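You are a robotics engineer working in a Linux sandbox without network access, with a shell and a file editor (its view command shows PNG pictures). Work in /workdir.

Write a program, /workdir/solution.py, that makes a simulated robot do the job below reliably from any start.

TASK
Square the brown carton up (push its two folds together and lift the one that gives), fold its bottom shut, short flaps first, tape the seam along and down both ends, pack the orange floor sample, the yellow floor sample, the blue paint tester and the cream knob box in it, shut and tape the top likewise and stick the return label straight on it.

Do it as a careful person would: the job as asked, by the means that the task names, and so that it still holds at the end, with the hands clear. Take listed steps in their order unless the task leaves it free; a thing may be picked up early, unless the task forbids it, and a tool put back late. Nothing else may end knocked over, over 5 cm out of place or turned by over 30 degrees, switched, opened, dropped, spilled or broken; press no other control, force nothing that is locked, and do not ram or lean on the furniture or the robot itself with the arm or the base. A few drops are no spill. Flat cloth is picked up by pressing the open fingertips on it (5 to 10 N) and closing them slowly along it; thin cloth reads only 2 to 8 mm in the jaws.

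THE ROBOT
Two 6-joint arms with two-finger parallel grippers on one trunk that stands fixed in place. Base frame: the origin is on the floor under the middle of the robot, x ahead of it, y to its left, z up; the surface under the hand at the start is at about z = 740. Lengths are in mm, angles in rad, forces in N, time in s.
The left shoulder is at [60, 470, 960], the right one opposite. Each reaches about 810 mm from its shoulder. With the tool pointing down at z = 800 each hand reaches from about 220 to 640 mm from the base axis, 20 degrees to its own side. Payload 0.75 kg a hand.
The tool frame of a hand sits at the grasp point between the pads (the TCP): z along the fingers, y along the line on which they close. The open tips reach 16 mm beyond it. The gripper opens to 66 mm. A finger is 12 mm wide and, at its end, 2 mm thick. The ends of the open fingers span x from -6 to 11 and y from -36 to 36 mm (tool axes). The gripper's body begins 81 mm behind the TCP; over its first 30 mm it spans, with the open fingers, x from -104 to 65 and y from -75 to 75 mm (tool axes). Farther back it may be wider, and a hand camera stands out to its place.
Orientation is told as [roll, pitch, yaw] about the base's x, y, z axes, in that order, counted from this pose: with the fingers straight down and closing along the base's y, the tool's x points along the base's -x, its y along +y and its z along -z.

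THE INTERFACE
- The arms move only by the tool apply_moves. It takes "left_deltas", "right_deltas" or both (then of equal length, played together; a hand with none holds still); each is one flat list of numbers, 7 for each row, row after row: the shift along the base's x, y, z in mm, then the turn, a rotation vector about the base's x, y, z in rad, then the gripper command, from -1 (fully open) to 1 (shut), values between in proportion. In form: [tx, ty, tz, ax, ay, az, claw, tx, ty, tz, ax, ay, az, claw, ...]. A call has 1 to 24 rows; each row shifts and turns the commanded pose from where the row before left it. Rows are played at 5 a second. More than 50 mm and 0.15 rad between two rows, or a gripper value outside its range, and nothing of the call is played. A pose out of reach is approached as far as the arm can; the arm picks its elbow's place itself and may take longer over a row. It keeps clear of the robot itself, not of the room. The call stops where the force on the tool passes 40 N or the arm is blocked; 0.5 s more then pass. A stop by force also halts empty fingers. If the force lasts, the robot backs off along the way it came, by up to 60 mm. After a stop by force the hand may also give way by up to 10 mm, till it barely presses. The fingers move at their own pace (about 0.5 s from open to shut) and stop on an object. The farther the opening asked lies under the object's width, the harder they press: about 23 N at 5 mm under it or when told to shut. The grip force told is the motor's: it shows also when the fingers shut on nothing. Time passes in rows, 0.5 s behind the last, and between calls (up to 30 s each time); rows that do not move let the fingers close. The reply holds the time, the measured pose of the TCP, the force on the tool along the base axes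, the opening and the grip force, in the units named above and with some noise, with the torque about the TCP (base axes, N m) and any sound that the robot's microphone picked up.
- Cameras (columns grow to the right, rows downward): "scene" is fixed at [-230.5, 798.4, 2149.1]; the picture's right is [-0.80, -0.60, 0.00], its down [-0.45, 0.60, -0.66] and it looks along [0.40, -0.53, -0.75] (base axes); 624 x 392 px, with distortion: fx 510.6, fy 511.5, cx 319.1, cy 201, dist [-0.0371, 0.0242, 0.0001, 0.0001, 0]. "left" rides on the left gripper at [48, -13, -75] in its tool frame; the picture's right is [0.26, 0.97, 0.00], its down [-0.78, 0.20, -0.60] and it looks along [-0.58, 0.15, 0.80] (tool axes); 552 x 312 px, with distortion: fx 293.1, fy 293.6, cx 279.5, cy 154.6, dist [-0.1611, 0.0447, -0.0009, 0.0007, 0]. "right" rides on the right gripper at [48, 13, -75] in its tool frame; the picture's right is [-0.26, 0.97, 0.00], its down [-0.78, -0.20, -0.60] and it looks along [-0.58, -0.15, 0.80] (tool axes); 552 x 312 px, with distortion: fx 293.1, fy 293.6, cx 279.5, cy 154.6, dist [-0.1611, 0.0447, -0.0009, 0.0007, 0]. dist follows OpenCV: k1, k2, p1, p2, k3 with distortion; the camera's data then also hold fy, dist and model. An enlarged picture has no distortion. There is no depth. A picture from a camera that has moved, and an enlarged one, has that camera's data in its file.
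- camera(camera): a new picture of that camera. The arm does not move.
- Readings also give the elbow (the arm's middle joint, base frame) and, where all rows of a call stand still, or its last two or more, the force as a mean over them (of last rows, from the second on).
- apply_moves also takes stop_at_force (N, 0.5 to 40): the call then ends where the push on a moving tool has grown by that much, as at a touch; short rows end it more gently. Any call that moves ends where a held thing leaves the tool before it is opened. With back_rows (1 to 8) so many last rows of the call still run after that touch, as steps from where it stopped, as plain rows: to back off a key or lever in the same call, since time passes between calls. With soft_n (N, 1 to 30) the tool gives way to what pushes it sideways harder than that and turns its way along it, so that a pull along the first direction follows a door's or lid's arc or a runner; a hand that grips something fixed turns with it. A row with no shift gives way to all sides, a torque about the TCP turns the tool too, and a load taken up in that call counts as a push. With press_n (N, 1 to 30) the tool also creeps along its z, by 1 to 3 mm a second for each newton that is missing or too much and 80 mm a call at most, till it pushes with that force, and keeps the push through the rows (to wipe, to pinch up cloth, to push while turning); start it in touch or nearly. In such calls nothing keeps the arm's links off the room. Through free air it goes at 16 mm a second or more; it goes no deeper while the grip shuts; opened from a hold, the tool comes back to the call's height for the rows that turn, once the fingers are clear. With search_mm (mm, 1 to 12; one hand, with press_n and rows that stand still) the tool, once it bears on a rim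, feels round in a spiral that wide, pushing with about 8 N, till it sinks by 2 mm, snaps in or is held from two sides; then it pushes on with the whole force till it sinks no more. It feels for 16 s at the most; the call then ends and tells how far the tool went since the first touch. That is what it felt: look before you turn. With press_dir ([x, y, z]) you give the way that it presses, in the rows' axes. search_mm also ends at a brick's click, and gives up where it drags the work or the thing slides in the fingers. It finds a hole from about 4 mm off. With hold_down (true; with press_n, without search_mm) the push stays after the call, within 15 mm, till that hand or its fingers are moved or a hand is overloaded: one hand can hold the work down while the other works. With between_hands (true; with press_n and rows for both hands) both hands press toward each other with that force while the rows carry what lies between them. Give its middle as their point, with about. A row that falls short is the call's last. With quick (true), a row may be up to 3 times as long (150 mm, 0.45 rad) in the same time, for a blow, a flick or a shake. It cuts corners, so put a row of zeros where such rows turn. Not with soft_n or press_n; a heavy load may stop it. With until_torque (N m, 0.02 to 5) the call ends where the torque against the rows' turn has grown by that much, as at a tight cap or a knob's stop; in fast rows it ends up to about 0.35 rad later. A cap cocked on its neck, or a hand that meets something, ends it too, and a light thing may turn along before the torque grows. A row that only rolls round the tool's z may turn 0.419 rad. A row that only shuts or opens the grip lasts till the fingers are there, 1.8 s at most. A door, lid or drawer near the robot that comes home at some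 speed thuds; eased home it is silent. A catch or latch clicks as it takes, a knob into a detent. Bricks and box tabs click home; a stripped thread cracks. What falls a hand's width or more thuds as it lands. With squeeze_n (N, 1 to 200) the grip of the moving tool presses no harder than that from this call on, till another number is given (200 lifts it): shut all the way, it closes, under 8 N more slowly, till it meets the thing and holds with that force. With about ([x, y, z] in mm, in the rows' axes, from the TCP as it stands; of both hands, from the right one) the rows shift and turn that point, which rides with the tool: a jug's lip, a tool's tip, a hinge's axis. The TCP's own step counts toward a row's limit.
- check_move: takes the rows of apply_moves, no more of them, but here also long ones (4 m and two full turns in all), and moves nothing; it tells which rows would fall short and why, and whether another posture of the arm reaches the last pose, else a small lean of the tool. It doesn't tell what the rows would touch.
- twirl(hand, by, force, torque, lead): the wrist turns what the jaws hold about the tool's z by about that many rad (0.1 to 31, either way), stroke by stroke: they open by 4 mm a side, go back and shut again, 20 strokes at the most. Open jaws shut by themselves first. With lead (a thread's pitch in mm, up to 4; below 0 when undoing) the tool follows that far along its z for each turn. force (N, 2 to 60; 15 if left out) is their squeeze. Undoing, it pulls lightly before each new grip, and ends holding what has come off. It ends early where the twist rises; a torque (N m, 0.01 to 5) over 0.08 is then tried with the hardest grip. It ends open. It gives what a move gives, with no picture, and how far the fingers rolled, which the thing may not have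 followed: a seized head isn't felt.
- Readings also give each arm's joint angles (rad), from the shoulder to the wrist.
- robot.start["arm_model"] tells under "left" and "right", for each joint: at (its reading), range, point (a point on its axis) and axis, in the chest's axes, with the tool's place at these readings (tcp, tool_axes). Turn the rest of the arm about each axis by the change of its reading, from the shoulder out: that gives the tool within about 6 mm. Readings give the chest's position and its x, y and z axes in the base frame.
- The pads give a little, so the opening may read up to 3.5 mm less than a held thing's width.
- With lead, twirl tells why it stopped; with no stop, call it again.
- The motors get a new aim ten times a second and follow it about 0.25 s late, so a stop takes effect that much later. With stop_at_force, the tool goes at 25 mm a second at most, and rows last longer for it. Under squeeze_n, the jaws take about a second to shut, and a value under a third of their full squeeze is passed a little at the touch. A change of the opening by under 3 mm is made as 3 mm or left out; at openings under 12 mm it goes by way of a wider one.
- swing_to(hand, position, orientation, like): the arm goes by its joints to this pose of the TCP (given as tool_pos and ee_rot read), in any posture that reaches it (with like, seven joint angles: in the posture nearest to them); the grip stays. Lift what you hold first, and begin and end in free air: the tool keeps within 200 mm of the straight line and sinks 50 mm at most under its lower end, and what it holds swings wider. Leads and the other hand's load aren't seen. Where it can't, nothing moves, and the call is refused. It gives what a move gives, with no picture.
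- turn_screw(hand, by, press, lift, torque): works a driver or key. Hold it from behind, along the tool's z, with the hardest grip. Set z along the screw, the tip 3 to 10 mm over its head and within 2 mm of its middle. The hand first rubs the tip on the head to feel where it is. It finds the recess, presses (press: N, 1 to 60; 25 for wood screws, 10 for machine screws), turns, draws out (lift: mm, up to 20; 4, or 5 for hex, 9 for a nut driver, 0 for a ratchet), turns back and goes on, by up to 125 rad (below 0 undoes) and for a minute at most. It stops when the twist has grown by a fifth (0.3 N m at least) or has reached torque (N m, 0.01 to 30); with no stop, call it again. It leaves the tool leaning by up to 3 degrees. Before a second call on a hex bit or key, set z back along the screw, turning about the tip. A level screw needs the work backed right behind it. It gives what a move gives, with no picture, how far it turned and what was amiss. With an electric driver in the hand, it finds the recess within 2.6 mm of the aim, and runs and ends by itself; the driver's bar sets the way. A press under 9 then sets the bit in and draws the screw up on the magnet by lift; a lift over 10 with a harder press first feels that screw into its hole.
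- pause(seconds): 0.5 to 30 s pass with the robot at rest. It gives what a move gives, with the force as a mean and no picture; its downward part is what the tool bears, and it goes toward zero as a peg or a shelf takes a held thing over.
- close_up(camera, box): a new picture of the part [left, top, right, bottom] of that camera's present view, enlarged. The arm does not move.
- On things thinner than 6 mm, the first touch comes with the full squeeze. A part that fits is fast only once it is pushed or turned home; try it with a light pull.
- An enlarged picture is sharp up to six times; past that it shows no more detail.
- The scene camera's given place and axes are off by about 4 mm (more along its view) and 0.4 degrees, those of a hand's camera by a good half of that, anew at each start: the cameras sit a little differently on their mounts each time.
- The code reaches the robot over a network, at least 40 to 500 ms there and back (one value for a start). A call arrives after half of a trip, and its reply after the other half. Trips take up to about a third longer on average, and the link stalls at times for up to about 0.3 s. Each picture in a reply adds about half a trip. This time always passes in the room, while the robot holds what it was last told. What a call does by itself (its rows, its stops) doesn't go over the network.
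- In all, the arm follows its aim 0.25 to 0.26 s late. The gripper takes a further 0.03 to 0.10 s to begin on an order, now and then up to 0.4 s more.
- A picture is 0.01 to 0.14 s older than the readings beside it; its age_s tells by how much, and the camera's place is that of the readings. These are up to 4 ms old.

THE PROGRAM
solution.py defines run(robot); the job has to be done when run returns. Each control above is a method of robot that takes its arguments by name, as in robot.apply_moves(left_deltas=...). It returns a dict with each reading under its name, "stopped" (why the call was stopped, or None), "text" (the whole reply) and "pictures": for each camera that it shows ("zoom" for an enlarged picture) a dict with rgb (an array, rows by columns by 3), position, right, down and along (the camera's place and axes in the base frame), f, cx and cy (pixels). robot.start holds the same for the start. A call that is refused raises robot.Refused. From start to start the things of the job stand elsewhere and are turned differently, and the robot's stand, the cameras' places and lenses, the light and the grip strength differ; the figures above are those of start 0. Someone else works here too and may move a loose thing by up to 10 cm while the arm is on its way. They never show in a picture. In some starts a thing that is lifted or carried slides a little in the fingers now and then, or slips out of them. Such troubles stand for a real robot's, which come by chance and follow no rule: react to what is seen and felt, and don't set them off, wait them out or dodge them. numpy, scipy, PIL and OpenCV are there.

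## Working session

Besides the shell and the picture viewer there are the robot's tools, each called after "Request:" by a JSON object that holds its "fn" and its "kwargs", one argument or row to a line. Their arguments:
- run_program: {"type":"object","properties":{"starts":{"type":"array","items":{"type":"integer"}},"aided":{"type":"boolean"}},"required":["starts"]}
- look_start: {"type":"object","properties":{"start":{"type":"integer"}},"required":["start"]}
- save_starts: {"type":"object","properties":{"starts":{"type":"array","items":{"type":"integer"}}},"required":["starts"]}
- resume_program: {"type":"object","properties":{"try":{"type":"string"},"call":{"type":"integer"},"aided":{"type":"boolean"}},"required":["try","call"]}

Start 0 reads:
time_s: 0.0
left_tool_pos: [331.3, 119.9, 1053.3]
left_ee_rot: [0.012, 0.013, -0.003]
left_force: [0.6, 0.7, 0.3]
left_torque: [0.01, 0.03, 0.01]
left_gripper_width: 65.9
left_grip_force: 0.1
left_joint angles: [0.911, 0.307, 0.0, 1.178, 0.002, 1.674, 0.906]
left_elbow: [151.1, 352.8, 1227.9]
right_tool_pos: [351.6, -224.9, 1050.8]
right_ee_rot: [-0.009, 0.012, 0.0]
right_force: [-0.5, -0.1, 0.3]
right_torque: [0.0, 0.02, -0.01]
right_gripper_width: 65.9
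right_grip_force: 0.0
right_joint angles: [0.698, 0.082, 0.0, 1.501, 0.002, 1.574, 0.698]
right_elbow: [124.0, -416.0, 1254.1]
chest position: [0.1, 0.1, 960.0]
chest axes: [[1.0, -0.0002, 0.0], [0.0002, 1.0, 0.0], [0.0, 0.0, 1.0]]
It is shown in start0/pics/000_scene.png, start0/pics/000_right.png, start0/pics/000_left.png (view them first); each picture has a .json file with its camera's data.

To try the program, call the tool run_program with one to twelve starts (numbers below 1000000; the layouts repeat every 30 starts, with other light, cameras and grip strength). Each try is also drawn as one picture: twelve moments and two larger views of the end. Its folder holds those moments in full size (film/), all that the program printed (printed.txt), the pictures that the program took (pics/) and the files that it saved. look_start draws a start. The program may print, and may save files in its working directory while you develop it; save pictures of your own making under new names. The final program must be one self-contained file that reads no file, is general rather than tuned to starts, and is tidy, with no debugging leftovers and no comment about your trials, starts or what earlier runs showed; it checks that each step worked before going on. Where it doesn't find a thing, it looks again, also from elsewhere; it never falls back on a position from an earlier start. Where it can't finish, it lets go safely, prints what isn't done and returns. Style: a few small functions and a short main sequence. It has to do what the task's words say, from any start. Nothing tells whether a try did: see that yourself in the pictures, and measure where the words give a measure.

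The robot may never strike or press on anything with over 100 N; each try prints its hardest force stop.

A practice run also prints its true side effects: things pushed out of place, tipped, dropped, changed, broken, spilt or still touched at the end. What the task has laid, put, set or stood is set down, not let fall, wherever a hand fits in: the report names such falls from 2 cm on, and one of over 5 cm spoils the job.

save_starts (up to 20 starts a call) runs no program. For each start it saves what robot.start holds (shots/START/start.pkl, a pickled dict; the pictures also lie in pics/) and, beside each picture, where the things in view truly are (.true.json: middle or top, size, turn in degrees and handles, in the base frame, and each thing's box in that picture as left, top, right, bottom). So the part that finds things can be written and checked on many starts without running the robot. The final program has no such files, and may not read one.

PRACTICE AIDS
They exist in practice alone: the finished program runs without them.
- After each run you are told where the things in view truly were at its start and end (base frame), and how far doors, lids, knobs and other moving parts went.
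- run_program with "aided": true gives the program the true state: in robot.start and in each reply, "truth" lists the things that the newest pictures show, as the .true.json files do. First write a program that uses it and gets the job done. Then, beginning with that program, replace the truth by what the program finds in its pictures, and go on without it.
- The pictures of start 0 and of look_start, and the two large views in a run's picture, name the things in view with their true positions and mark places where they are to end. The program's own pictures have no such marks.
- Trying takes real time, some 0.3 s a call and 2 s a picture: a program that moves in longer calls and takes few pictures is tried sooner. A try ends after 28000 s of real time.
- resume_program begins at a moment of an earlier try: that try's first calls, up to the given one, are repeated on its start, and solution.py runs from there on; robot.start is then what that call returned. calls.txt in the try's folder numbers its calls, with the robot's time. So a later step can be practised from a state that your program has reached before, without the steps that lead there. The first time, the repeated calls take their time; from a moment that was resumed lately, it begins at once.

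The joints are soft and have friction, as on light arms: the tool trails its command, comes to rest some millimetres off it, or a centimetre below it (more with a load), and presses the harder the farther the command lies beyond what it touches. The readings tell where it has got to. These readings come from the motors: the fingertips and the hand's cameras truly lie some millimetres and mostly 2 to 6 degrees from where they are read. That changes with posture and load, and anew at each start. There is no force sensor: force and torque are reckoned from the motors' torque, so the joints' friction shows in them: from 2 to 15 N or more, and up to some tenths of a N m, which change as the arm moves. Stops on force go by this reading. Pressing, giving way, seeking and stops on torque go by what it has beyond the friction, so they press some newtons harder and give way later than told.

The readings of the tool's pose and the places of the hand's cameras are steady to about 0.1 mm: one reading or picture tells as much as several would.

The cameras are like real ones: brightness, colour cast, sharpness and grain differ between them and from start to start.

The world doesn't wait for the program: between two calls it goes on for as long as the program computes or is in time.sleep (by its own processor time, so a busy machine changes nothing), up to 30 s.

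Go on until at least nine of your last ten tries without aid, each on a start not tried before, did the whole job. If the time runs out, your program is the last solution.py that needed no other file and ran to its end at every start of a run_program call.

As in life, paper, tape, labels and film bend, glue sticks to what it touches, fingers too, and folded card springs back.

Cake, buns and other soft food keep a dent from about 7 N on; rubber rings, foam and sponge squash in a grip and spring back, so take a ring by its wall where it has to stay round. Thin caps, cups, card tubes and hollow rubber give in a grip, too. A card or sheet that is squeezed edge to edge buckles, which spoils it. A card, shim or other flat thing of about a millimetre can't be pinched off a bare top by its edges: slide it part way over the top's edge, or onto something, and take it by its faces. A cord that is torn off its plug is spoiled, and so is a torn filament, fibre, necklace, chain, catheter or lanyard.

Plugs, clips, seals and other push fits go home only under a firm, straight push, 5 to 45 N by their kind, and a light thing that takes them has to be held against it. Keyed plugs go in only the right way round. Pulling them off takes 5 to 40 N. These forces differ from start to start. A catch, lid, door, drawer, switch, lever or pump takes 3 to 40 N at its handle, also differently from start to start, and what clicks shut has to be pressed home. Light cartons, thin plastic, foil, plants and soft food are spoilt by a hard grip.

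```bash
cd /workdir; ls -laR . | head -50; cat start0/pics/*.json; nproc; free -g; python3 -V; pip list 2>/dev/null | head -100
```

```text
.:
total 16
drwxr-xr-x  4 agent agent 4096 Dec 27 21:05 .
drwxr-xr-x 22 root  root  4096 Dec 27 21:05 ..
drwxr-xr-x  2 agent agent 4096 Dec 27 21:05 pics
drwxr-xr-x  3 agent agent 4096 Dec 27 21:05 start0

./pics:
total 8
drwxr-xr-x 2 agent agent 4096 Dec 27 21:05 .
drwxr-xr-x 4 agent agent 4096 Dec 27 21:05 ..

./start0:
total 12
drwxr-xr-x 3 agent agent 4096 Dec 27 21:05 .
drwxr-xr-x 4 agent agent 4096 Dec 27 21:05 ..
drwxr-xr-x 2 agent agent 4096 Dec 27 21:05 pics

./start0/pics:
total 868
drwxr-xr-x 2 agent agent   4096 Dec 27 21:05 .
drwxr-xr-x 3 agent agent   4096 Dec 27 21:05 ..
-rw-r--r-- 1 agent agent    275 Jan  1  1970 000_left.json
-rw-r--r-- 1 agent agent 233061 Jan  1  1970 000_left.png
-rw-r--r-- 1 agent agent    278 Jan  1  1970 000_right.json
-rw-r--r-- 1 agent agent 233284 Jan  1  1970 000_right.png
-rw-r--r-- 1 agent agent    276 Jan  1  1970 000_scene.json
-rw-r--r-- 1 agent agent 398788 Jan  1  1970 000_scene.png
{"position": [284.4, 107.1, 1129.0], "right": [-0.2528, 0.9674, 0.0158], "down": [0.7835, 0.1951, 0.5899], "along": [0.5676, 0.1615, -0.8073], "f": 293.1, "cx": 279.5, "cy": 154.6, "fy": 293.6, "dist": [-0.1611, 0.0447, -0.0009, 0.0007, 0], "model": "radial", "age_s": 0.035}{"position": [304.0, -212.1, 1126.6], "right": [0.2549, 0.9669, -0.0112], "down": [0.7825, -0.1995, 0.5898], "along": [0.5681, -0.1592, -0.8074], "f": 293.1, "cx": 279.5, "cy": 154.6, "fy": 293.6, "dist": [-0.1611, 0.0447, -0.0009, 0.0007, 0], "model": "radial", "age_s": 0.023}{"position": [-230.5, 798.4, 2149.1], "right": [-0.7974, -0.6034, 0.0], "down": [-0.4514, 0.5966, -0.6635], "along": [0.4004, -0.5291, -0.7482], "f": 510.6, "cx":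 319.1, "cy": 201.0, "fy": 511.5, "dist": [-0.0371, 0.0242, 0.0001, 0.0001, 0], "model": "radial", "age_s": 0.064}2
               total        used        free      shared  buff/cache   available
Mem:               3           0           3           0           0           3
Swap:              0           0           0
Python 3.13.15
```

View /workdir/start0/pics/000_scene.png

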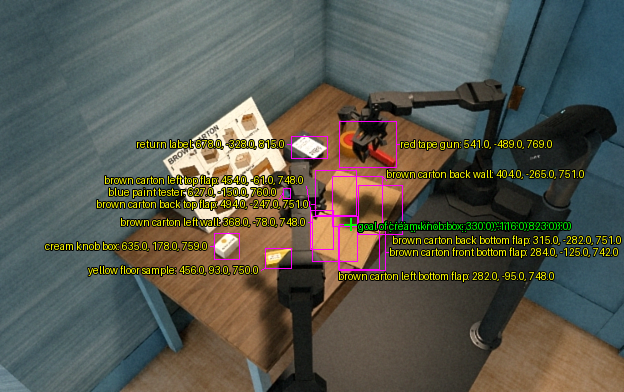

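View /workdir/start0/pics/000_left.png

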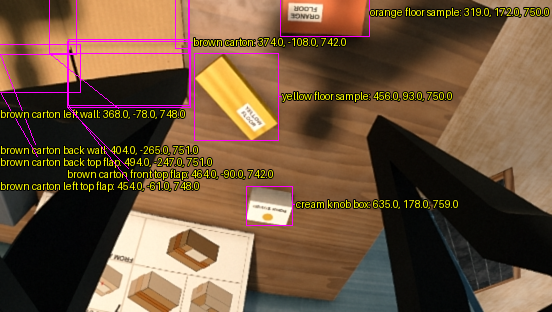

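View /workdir/start0/pics/000_right.png

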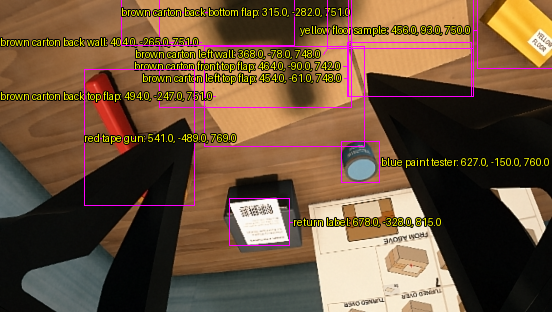

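Request:
{"fn": "save_starts", "kwargs": {
  "starts": [0,1,2,3,4,5,6,7,8,9,10,11,12,13,14,15,16,17,18,19]
}}

```text
shots/0: start.pkl, pics/000_scene.true.json, pics/000_right.true.json, pics/000_left.true.json
shots/1: start.pkl, pics/000_scene.true.json, pics/000_right.true.json, pics/000_left.true.json
shots/2: start.pkl, pics/000_scene.true.json, pics/000_right.true.json, pics/000_left.true.json
shots/3: start.pkl, pics/000_scene.true.json, pics/000_right.true.json, pics/000_left.true.json
shots/4: start.pkl, pics/000_scene.true.json, pics/000_right.true.json, pics/000_left.true.json
shots/5: start.pkl, pics/000_scene.true.json, pics/000_right.true.json, pics/000_left.true.json
shots/6: start.pkl, pics/000_scene.true.json, pics/000_right.true.json, pics/000_left.true.json
shots/7: start.pkl, pics/000_scene.true.json, pics/000_right.true.json, pics/000_left.true.json
shots/8: start.pkl, pics/000_scene.true.json, pics/000_right.true.json, pics/000_left.true.json
shots/9: start.pkl, pics/000_scene.true.json, pics/000_right.true.json, pics/000_left.true.json
shots/10: start.pkl, pics/000_scene.true.json, pics/000_right.true.json, pics/000_left.true.json
shots/11: start.pkl, pics/000_scene.true.json, pics/000_right.true.json, pics/000_left.true.json
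shots/12: start.pkl, pics/000_scene.true.json, pics/000_right.true.json, pics/000_left.true.json
shots/13: start.pkl, pics/000_scene.true.json, pics/000_right.true.json, pics/000_left.true.json
shots/14: start.pkl, pics/000_scene.true.json, pics/000_right.true.json, pics/000_left.true.json
shots/15: start.pkl, pics/000_scene.true.json, pics/000_right.true.json, pics/000_left.true.json
shots/16: start.pkl, pics/000_scene.true.json, pics/000_right.true.json, pics/000_left.true.json
shots/17: start.pkl, pics/000_scene.true.json, pics/000_right.true.json, pics/000_left.true.json
shots/18: start.pkl, pics/000_scene.true.json, pics/000_right.true.json, pics/000_left.true.json
shots/19: start.pkl, pics/000_scene.true.json, pics/000_right.true.json, pics/000_left.true.json
```

```bash
cd /workdir; ls -R shots | head -40; cat shots/0/pics/*scene*.true.json; python3 -c "
import numpy, scipy, cv2, PIL; print(numpy.__version__, scipy.__version__, cv2.__version__, PIL.__version__)
import matplotlib"
```

```text
shots:
0
1
10
11
12
13
14
15
16
17
18
19
2
3
4
5
6
7
8
9

shots/0:
pics
start.pkl

shots/0/pics:
000_left.json
000_left.png
000_left.true.json
000_right.json
000_right.png
000_right.true.json
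000_scene.json
000_scene.png
000_scene.true.json

shots/1:
pics
start.pkl
{"time_s": 0.0, "things": [{"name": "brown carton", "centre": [374.0, -108.0, 742.0], "size": [220.0, 101.0, 4.0], "yaw": -79.0, "tilt": 0, "foot_top_z": [740.0, 743.0]}, {"name": "orange floor sample", "centre": [319.0, 172.0, 750.0], "size": [100.0, 50.0, 20.0], "yaw": -78.0, "tilt": 0, "foot_top_z": [740.0, 760.0]}, {"name": "brown carton inside", "top": [330.0, -116.0, 823.0], "size": [208.0, 148.0], "yaw": -79.0}, {"name": "yellow floor sample", "centre": [456.0, 93.0, 750.0], "size": [120.0, 48.0, 20.0], "yaw": 50.0, "tilt": 0, "foot_top_z": [740.0, 760.0], "box": [265, 248, 291, 268]}, {"name": "blue paint tester", "centre": [627.0, -150.0, 760.0], "size": [54.0, 54.0, 41.0], "yaw": -89.0, "tilt": 0, "foot_top_z": [740.0, 781.0], "box": [283, 188, 290, 198]}, {"name": "cream knob box", "centre": [635.0, 178.0, 759.0], "size": [70.0, 45.0, 38.0], "yaw": 91.0, "tilt": 0, "foot_top_z": [740.0, 778.0], "box": [214, 233, 239, 259]}, {"name": "return label", "centre": [678.0, -328.0, 815.0], "size": [76.0, 114.0, 0.0], "yaw": -93.0, "tilt": 0, "foot_top_z": [814.0, 816.0], "box": [291, 136, 327, 158]}, {"name": "brown carton back wall", "centre": [404.0, -265.0, 751.0], "moves": "turns", "axis": [-0.98, -0.19, 0.0], "pivot": [425.0, -373.0, 749.0], "now": 178.0, "shut_open": [90.0, 0.0], "box": [332, 176, 382, 226]}, {"name": "brown carton back bottom flap", "centre": [315.0, -282.0, 751.0], "handles": [[290.0, -323.0, 751.0]], "moves": "turns", "axis": [0.19, -0.98, 0.0], "pivot": [355.0, -274.0, 751.0], "now": 0.0, "shut_open": [90.0, 0.0], "box": [358, 185, 402, 234]}, {"name": "brown carton front bottom flap", "centre": [284.0, -125.0, 742.0], "handles": [[246.0, -96.0, 742.0]], "moves": "turns",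 "axis": [-0.19, 0.98, 0.0], "pivot": [324.0, -117.0, 742.0], "now": 0.0, "shut_open": [90.0, 0.0], "box": [339, 224, 385, 270]}, {"name": "brown carton back top flap", "centre": [494.0, -247.0, 751.0], "handles": [[526.0, -241.0, 751.0]], "moves": "turns", "axis": [-0.19, 0.98, 0.0], "pivot": [454.0, -255.0, 751.0], "now": 0.0, "shut_open": [90.0, 0.0], "box": [315, 170, 356, 215]}, {"name": "brown carton left wall", "centre": [368.0, -78.0, 748.0], "moves": "turns", "axis": [-0.98, -0.19, 0.0], "pivot": [383.0, -157.0, 749.0], "now": 2.0, "shut_open": [90.0, 0.0], "box": [312, 216, 357, 261]}, {"name": "brown carton left bottom flap", "centre": [282.0, -95.0, 748.0], "handles": [[256.0, -126.0, 749.0]], "moves": "turns", "axis": [0.19, -0.98, 0.03], "pivot": [322.0, -87.0, 748.0], "now": 0.0, "shut_open": [90.0, 0.0], "box": [338, 226, 379, 269]}, {"name": "brown carton front top flap", "centre": [464.0, -90.0, 742.0], "handles": [[495.0, -84.0, 742.0]], "moves": "turns", "axis": [0.19, -0.98, 0.0], "pivot": [424.0, -98.0, 742.0], "now": 0.0, "shut_open": [90.0, 0.0]}, {"name": "brown carton left top flap", "centre": [454.0, -61.0, 748.0], "handles": [[486.0, -55.0, 748.0]], "moves": "turns", "axis": [-0.19, 0.98, -0.03], "pivot": [414.0, -69.0, 748.0], "now": 0.0, "shut_open": [90.0, 0.0], "box": [310, 210, 333, 249]}, {"name": "red tape gun", "centre": [541.0, -489.0, 769.0], "size": [307.0, 125.0, 58.0], "yaw": -7.0, "tilt": 0, "foot_top_z": [740.0, 798.0], "handles": [[446.0, -495.0, 769.0]], "box": [339, 121, 396, 167]}]}2.3.5 1.16.1 4.12.0 12.3.0Traceback (most recent call last):
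  File "<string>", line 3, in <module>
    import matplotlib
ModuleNotFoundError: No module named 'matplotlib'
```

Request:
{"fn": "save_starts", "kwargs": {
  "starts": [20,21,22,23,24,25,26,27,28,29]
}}

```text
shots/20: start.pkl, pics/000_scene.true.json, pics/000_right.true.json, pics/000_left.true.json
shots/21: start.pkl, pics/000_scene.true.json, pics/000_right.true.json, pics/000_left.true.json
shots/22: start.pkl, pics/000_scene.true.json, pics/000_right.true.json, pics/000_left.true.json
shots/23: start.pkl, pics/000_scene.true.json, pics/000_right.true.json, pics/000_left.true.json
shots/24: start.pkl, pics/000_scene.true.json, pics/000_right.true.json, pics/000_left.true.json
shots/25: start.pkl, pics/000_scene.true.json, pics/000_right.true.json, pics/000_left.true.json
shots/26: start.pkl, pics/000_scene.true.json, pics/000_right.true.json, pics/000_left.true.json
shots/27: start.pkl, pics/000_scene.true.json, pics/000_right.true.json, pics/000_left.true.json
shots/28: start.pkl, pics/000_scene.true.json, pics/000_right.true.json, pics/000_left.true.json
shots/29: start.pkl, pics/000_scene.true.json, pics/000_right.true.json, pics/000_left.true.json
```

```bash
cd /workdir; python3 -c "
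import pickle, pprint, numpy as np
d=pickle.load(open('shots/0/start.pkl','rb'))
for k,v in d.items():
    if k=='pictures':
        for c,p in v.items():
            print(c,{kk:(vv if kk!='rgb' else vv.shape) for kk,vv in p.items()})
    else:
        print(k); pprint.pprint(v,width=200)
"; python3 -c "
import json
for c in ['left','right']:
  for t in json.load(open('/workdir/shots/0/pics/000_%s.true.json'%c))['things']: print(c,t)
"
```

```text
stopped
None
text
('time_s: 0.0\n'
 'left_tool_pos: [331.3, 119.9, 1053.3]\n'
 'left_ee_rot: [0.012, 0.013, -0.003]\n'
 'left_force: [0.6, 0.7, 0.3]\n'
 'left_torque: [0.01, 0.03, 0.01]\n'
 'left_gripper_width: 65.9\n'
 'left_grip_force: 0.1\n'
 'left_joint angles: [0.911, 0.307, 0.0, 1.178, 0.002, 1.674, 0.906]\n'
 'left_elbow: [151.1, 352.8, 1227.9]\n'
 'right_tool_pos: [351.6, -224.9, 1050.8]\n'
 'right_ee_rot: [-0.009, 0.012, 0.0]\n'
 'right_force: [-0.5, -0.1, 0.3]\n'
 'right_torque: [0.0, 0.02, -0.01]\n'
 'right_gripper_width: 65.9\n'
 'right_grip_force: 0.0\n'
 'right_joint angles: [0.698, 0.082, 0.0, 1.501, 0.002, 1.574, 0.698]\n'
 'right_elbow: [124.0, -416.0, 1254.1]\n'
 'chest position: [0.1, 0.1, 960.0]\n'
 'chest axes: [[1.0, -0.0002, 0.0], [0.0002, 1.0, 0.0], [0.0, 0.0, 1.0]]')
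time_s
0.0
left_tool_pos
[331.3, 119.9, 1053.3]
left_ee_rot
[0.012, 0.013, -0.003]
left_force
[0.6, 0.7, 0.3]
left_torque
[0.01, 0.03, 0.01]
left_gripper_width
65.9
left_grip_force
0.1
left_joint angles
[0.911, 0.307, 0.0, 1.178, 0.002, 1.674, 0.906]
left_elbow
[151.1, 352.8, 1227.9]
right_tool_pos
[351.6, -224.9, 1050.8]
right_ee_rot
[-0.009, 0.012, 0.0]
right_force
[-0.5, -0.1, 0.3]
right_torque
[0.0, 0.02, -0.01]
right_gripper_width
65.9
right_grip_force
0.0
right_joint angles
[0.698, 0.082, 0.0, 1.501, 0.002, 1.574, 0.698]
right_elbow
[124.0, -416.0, 1254.1]
chest position
[0.1, 0.1, 960.0]
chest axes
[[1.0, -0.0002, 0.0], [0.0002, 1.0, 0.0], [0.0, 0.0, 1.0]]
scene {'position': array([-230.5,  798.4, 2149.1]), 'right': array([-0.7974, -0.6034,  0.    ]), 'down': array([-0.4514,  0.5966, -0.6635]), 'along': array([ 0.4004, -0.5291, -0.7482]), 'f': 510.6, 'cx': 319.1, 'cy': 201.0, 'fy': 511.5, 'dist': array([-0.0371,  0.0242,  0.0001,  0.0001,  0.    ]), 'model': 'radial', 'age_s': 0.064, 'rgb': (392, 624, 3)}
right {'position': array([ 304. , -212.1, 1126.6]), 'right': array([ 0.2549,  0.9669, -0.0112]), 'down': array([ 0.7825, -0.1995,  0.5898]), 'along': array([ 0.5681, -0.1592, -0.8074]), 'f': 293.1, 'cx': 279.5, 'cy': 154.6, 'fy': 293.6, 'dist': array([-0.1611,  0.0447, -0.0009,  0.0007,  0.    ]), 'model': 'radial', 'age_s': 0.023, 'rgb': (312, 552, 3)}
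left {'position': array([ 284.4,  107.1, 1129. ]), 'right': array([-0.2528,  0.9674,  0.0158]), 'down': array([0.7835, 0.1951, 0.5899]), 'along': array([ 0.5676,  0.1615, -0.8073]), 'f': 293.1, 'cx': 279.5, 'cy': 154.6, 'fy': 293.6, 'dist': array([-0.1611,  0.0447, -0.0009,  0.0007,  0.    ]), 'model': 'radial', 'age_s': 0.035, 'rgb': (312, 552, 3)}
arm_model
{'left': {'at': [0.91036, 0.30753, 0.0, 1.17897, 0.00227, 1.67325, 0.906],
          'axis': [[0.0, 0.0, -1.0], [0.7897, 0.6135, 0.0], [0.0, 0.0, 0.0], [0.7897, 0.6135, 0.0], [-0.6113, 0.7869, -0.0842], [0.7898, 0.6133, -0.0023], [0.013, -0.0129, 0.9998]],
          'point': [[60.0, 470.0, -48.1], [60.0, 470.0, 0.0], [60.0, 470.0, 0.0], [150.5, 353.5, 267.9], [272.8, 196.1, 284.7], [333.9, 117.4, 293.2], [332.6, 118.7, 188.4]],
          'range': [[-3.05433, 3.05433], [-1.81514, 1.22173], [0.0, 0.0], [0.03491, 3.10669], [-3.05433, 3.05433], [-1.8326, 2.19911], [-3.05433, 3.05433]],
          'slides': [False, False, False, False, False, False, False],
          'tcp': [331.4, 120.0, 93.4],
          'tool_axes': [[-0.9999, 0.0037, 0.0122], [0.0038, 0.9999, 0.0129], [-0.0122, 0.0129, -0.9998]]},
 'right': {'at': [0.69866, 0.08238, 0.0, 1.50046, 0.00087, 1.57411, 0.69726],
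           'axis': [[0.0, 0.0, 1.0], [-0.6432, 0.7657, 0.0], [0.0, 0.0, 0.0], [-0.6432, 0.7657, 0.0], [0.7656, 0.6432, -0.012], [-0.6432, 0.7657, 0.0009], [-0.0123, -0.0091, -0.9999]],
           'point': [[60.0, -470.0, -48.0], [60.0, -470.0, 0.0], [60.0, -470.0, 0.0], [124.3, -415.9, 294.1], [277.5, -287.3, 291.7], [354.0, -223.0, 290.5], [352.7, -223.9, 185.7]],
           'range': [[-3.05433, 3.05433], [-1.81514, 1.22173], [0.0, 0.0], [0.03491, 3.10669], [-3.05433, 3.05433], [-1.8326, 2.19911], [-3.05433, 3.05433]],
           'slides': [False, False, False, False, False, False, False],
           'tcp': [351.6, -224.8, 90.8],
           'tool_axes': [[-0.9999, -0.0005, 0.0116], [-0.0006, 1.0, -0.0091], [-0.0116, -0.0091, -0.9999]]}}
left {'name': 'brown carton', 'centre': [374.0, -108.0, 742.0], 'size': [220.0, 101.0, 4.0], 'yaw': -79.0, 'tilt': 0, 'foot_top_z': [740.0, 743.0], 'box': [175, -21, 189, 48]}
left {'name': 'orange floor sample', 'centre': [319.0, 172.0, 750.0], 'size': [100.0, 50.0, 20.0], 'yaw': -78.0, 'tilt': 0, 'foot_top_z': [740.0, 760.0], 'box': [280, -12, 369, 36]}
left {'name': 'brown carton inside', 'top': [330.0, -116.0, 823.0], 'size': [208.0, 148.0], 'yaw': -79.0}
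left {'name': 'yellow floor sample', 'centre': [456.0, 93.0, 750.0], 'size': [120.0, 48.0, 20.0], 'yaw': 50.0, 'tilt': 0, 'foot_top_z': [740.0, 760.0], 'box': [194, 53, 278, 140]}
left {'name': 'blue paint tester', 'centre': [627.0, -150.0, 760.0], 'size': [54.0, 54.0, 41.0], 'yaw': -89.0, 'tilt': 0, 'foot_top_z': [740.0, 781.0]}
left {'name': 'cream knob box', 'centre': [635.0, 178.0, 759.0], 'size': [70.0, 45.0, 38.0], 'yaw': 91.0, 'tilt': 0, 'foot_top_z': [740.0, 778.0], 'box': [246, 186, 292, 225]}
left {'name': 'return label', 'centre': [678.0, -328.0, 815.0], 'size': [76.0, 114.0, 0.0], 'yaw': -93.0, 'tilt': 0, 'foot_top_z': [814.0, 816.0]}
left {'name': 'brown carton back wall', 'centre': [404.0, -265.0, 751.0], 'moves': 'turns', 'axis': [-0.98, -0.19, 0.0], 'pivot': [425.0, -373.0, 749.0], 'now': 178.0, 'shut_open': [90.0, 0.0], 'box': [-5, -12, 76, 54]}
left {'name': 'brown carton back bottom flap', 'centre': [315.0, -282.0, 751.0], 'handles': [[290.0, -323.0, 751.0]], 'moves': 'turns', 'axis': [0.19, -0.98, 0.0], 'pivot': [355.0, -274.0, 751.0], 'now': 0.0, 'shut_open': [90.0, 0.0]}
left {'name': 'brown carton front bottom flap', 'centre': [284.0, -125.0, 742.0], 'handles': [[246.0, -96.0, 742.0]], 'moves': 'turns', 'axis': [-0.19, 0.98, 0.0], 'pivot': [324.0, -117.0, 742.0], 'now': 0.0, 'shut_open': [90.0, 0.0]}
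left {'name': 'brown carton back top flap', 'centre': [494.0, -247.0, 751.0], 'handles': [[526.0, -241.0, 751.0]], 'moves': 'turns', 'axis': [-0.19, 0.98, 0.0], 'pivot': [454.0, -255.0, 751.0], 'now': 0.0, 'shut_open': [90.0, 0.0], 'box': [-6, 44, 80, 92]}
left {'name': 'brown carton left wall', 'centre': [368.0, -78.0, 748.0], 'moves': 'turns', 'axis': [-0.98, -0.19, 0.0], 'pivot': [383.0, -157.0, 749.0], 'now': 2.0, 'shut_open': [90.0, 0.0], 'box': [49, -21, 188, 53]}
left {'name': 'brown carton left bottom flap', 'centre': [282.0, -95.0, 748.0], 'handles': [[256.0, -126.0, 749.0]], 'moves': 'turns', 'axis': [0.19, -0.98, 0.03], 'pivot': [322.0, -87.0, 748.0], 'now': 0.0, 'shut_open': [90.0, 0.0]}
left {'name': 'brown carton front top flap', 'centre': [464.0, -90.0, 742.0], 'handles': [[495.0, -84.0, 742.0]], 'moves': 'turns', 'axis': [0.19, -0.98, 0.0], 'pivot': [424.0, -98.0, 742.0], 'now': 0.0, 'shut_open': [90.0, 0.0], 'box': [67, 41, 190, 107]}
left {'name': 'brown carton left top flap', 'centre': [454.0, -61.0, 748.0], 'handles': [[486.0, -55.0, 748.0]], 'moves': 'turns', 'axis': [-0.19, 0.98, -0.03], 'pivot': [414.0, -69.0, 748.0], 'now': 0.0, 'shut_open': [90.0, 0.0], 'box': [68, 39, 189, 105]}
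left {'name': 'red tape gun', 'centre': [541.0, -489.0, 769.0], 'size': [307.0, 125.0, 58.0], 'yaw': -7.0, 'tilt': 0, 'foot_top_z': [740.0, 798.0], 'handles': [[446.0, -495.0, 769.0]]}
right {'name': 'brown carton', 'centre': [374.0, -108.0, 742.0], 'size': [220.0, 101.0, 4.0], 'yaw': -79.0, 'tilt': 0, 'foot_top_z': [740.0, 743.0]}
right {'name': 'orange floor sample', 'centre': [319.0, 172.0, 750.0], 'size': [100.0, 50.0, 20.0], 'yaw': -78.0, 'tilt': 0, 'foot_top_z': [740.0, 760.0]}
right {'name': 'brown carton inside', 'top': [330.0, -116.0, 823.0], 'size': [208.0, 148.0], 'yaw': -79.0}
right {'name': 'yellow floor sample', 'centre': [456.0, 93.0, 750.0], 'size': [120.0, 48.0, 20.0], 'yaw': 50.0, 'tilt': 0, 'foot_top_z': [740.0, 760.0], 'box': [477, -13, 566, 68]}
right {'name': 'blue paint tester', 'centre': [627.0, -150.0, 760.0], 'size': [54.0, 54.0, 41.0], 'yaw': -89.0, 'tilt': 0, 'foot_top_z': [740.0, 781.0], 'box': [341, 141, 379, 182]}
right {'name': 'cream knob box', 'centre': [635.0, 178.0, 759.0], 'size': [70.0, 45.0, 38.0], 'yaw': 91.0, 'tilt': 0, 'foot_top_z': [740.0, 778.0]}
right {'name': 'return label', 'centre': [678.0, -328.0, 815.0], 'size': [76.0, 114.0, 0.0], 'yaw': -93.0, 'tilt': 0, 'foot_top_z': [814.0, 816.0], 'box': [229, 198, 289, 245]}
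right {'name': 'brown carton back wall', 'centre': [404.0, -265.0, 751.0], 'moves': 'turns', 'axis': [-0.98, -0.19, 0.0], 'pivot': [425.0, -373.0, 749.0], 'now': 178.0, 'shut_open': [90.0, 0.0], 'box': [159, -22, 351, 107]}
right {'name': 'brown carton back bottom flap', 'centre': [315.0, -282.0, 751.0], 'handles': [[290.0, -323.0, 751.0]], 'moves': 'turns', 'axis': [0.19, -0.98, 0.0], 'pivot': [355.0, -274.0, 751.0], 'now': 0.0, 'shut_open': [90.0, 0.0], 'box': [121, -23, 294, 45]}
right {'name': 'brown carton front bottom flap', 'centre': [284.0, -125.0, 742.0], 'handles': [[246.0, -96.0, 742.0]], 'moves': 'turns', 'axis': [-0.19, 0.98, 0.0], 'pivot': [324.0, -117.0, 742.0], 'now': 0.0, 'shut_open': [90.0, 0.0]}
right {'name': 'brown carton back top flap', 'centre': [494.0, -247.0, 751.0], 'handles': [[526.0, -241.0, 751.0]], 'moves': 'turns', 'axis': [-0.19, 0.98, 0.0], 'pivot': [454.0, -255.0, 751.0], 'now': 0.0, 'shut_open': [90.0, 0.0], 'box': [204, 46, 364, 146]}
right {'name': 'brown carton left wall', 'centre': [368.0, -78.0, 748.0], 'moves': 'turns', 'axis': [-0.98, -0.19, 0.0], 'pivot': [383.0, -157.0, 749.0], 'now': 2.0, 'shut_open': [90.0, 0.0], 'box': [327, -23, 473, 48]}
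right {'name': 'brown carton left bottom flap', 'centre': [282.0, -95.0, 748.0], 'handles': [[256.0, -126.0, 749.0]], 'moves': 'turns', 'axis': [0.19, -0.98, 0.03], 'pivot': [322.0, -87.0, 748.0], 'now': 0.0, 'shut_open': [90.0, 0.0]}
right {'name': 'brown carton front top flap', 'centre': [464.0, -90.0, 742.0], 'handles': [[495.0, -84.0, 742.0]], 'moves': 'turns', 'axis': [0.19, -0.98, 0.0], 'pivot': [424.0, -98.0, 742.0], 'now': 0.0, 'shut_open': [90.0, 0.0], 'box': [347, 42, 471, 96]}
right {'name': 'brown carton left top flap', 'centre': [454.0, -61.0, 748.0], 'handles': [[486.0, -55.0, 748.0]], 'moves': 'turns', 'axis': [-0.19, 0.98, -0.03], 'pivot': [414.0, -69.0, 748.0], 'now': 0.0, 'shut_open': [90.0, 0.0], 'box': [348, -12, 473, 96]}
right {'name': 'red tape gun', 'centre': [541.0, -489.0, 769.0], 'size': [307.0, 125.0, 58.0], 'yaw': -7.0, 'tilt': 0, 'foot_top_z': [740.0, 798.0], 'handles': [[446.0, -495.0, 769.0]], 'box': [84, 69, 194, 205]}
```

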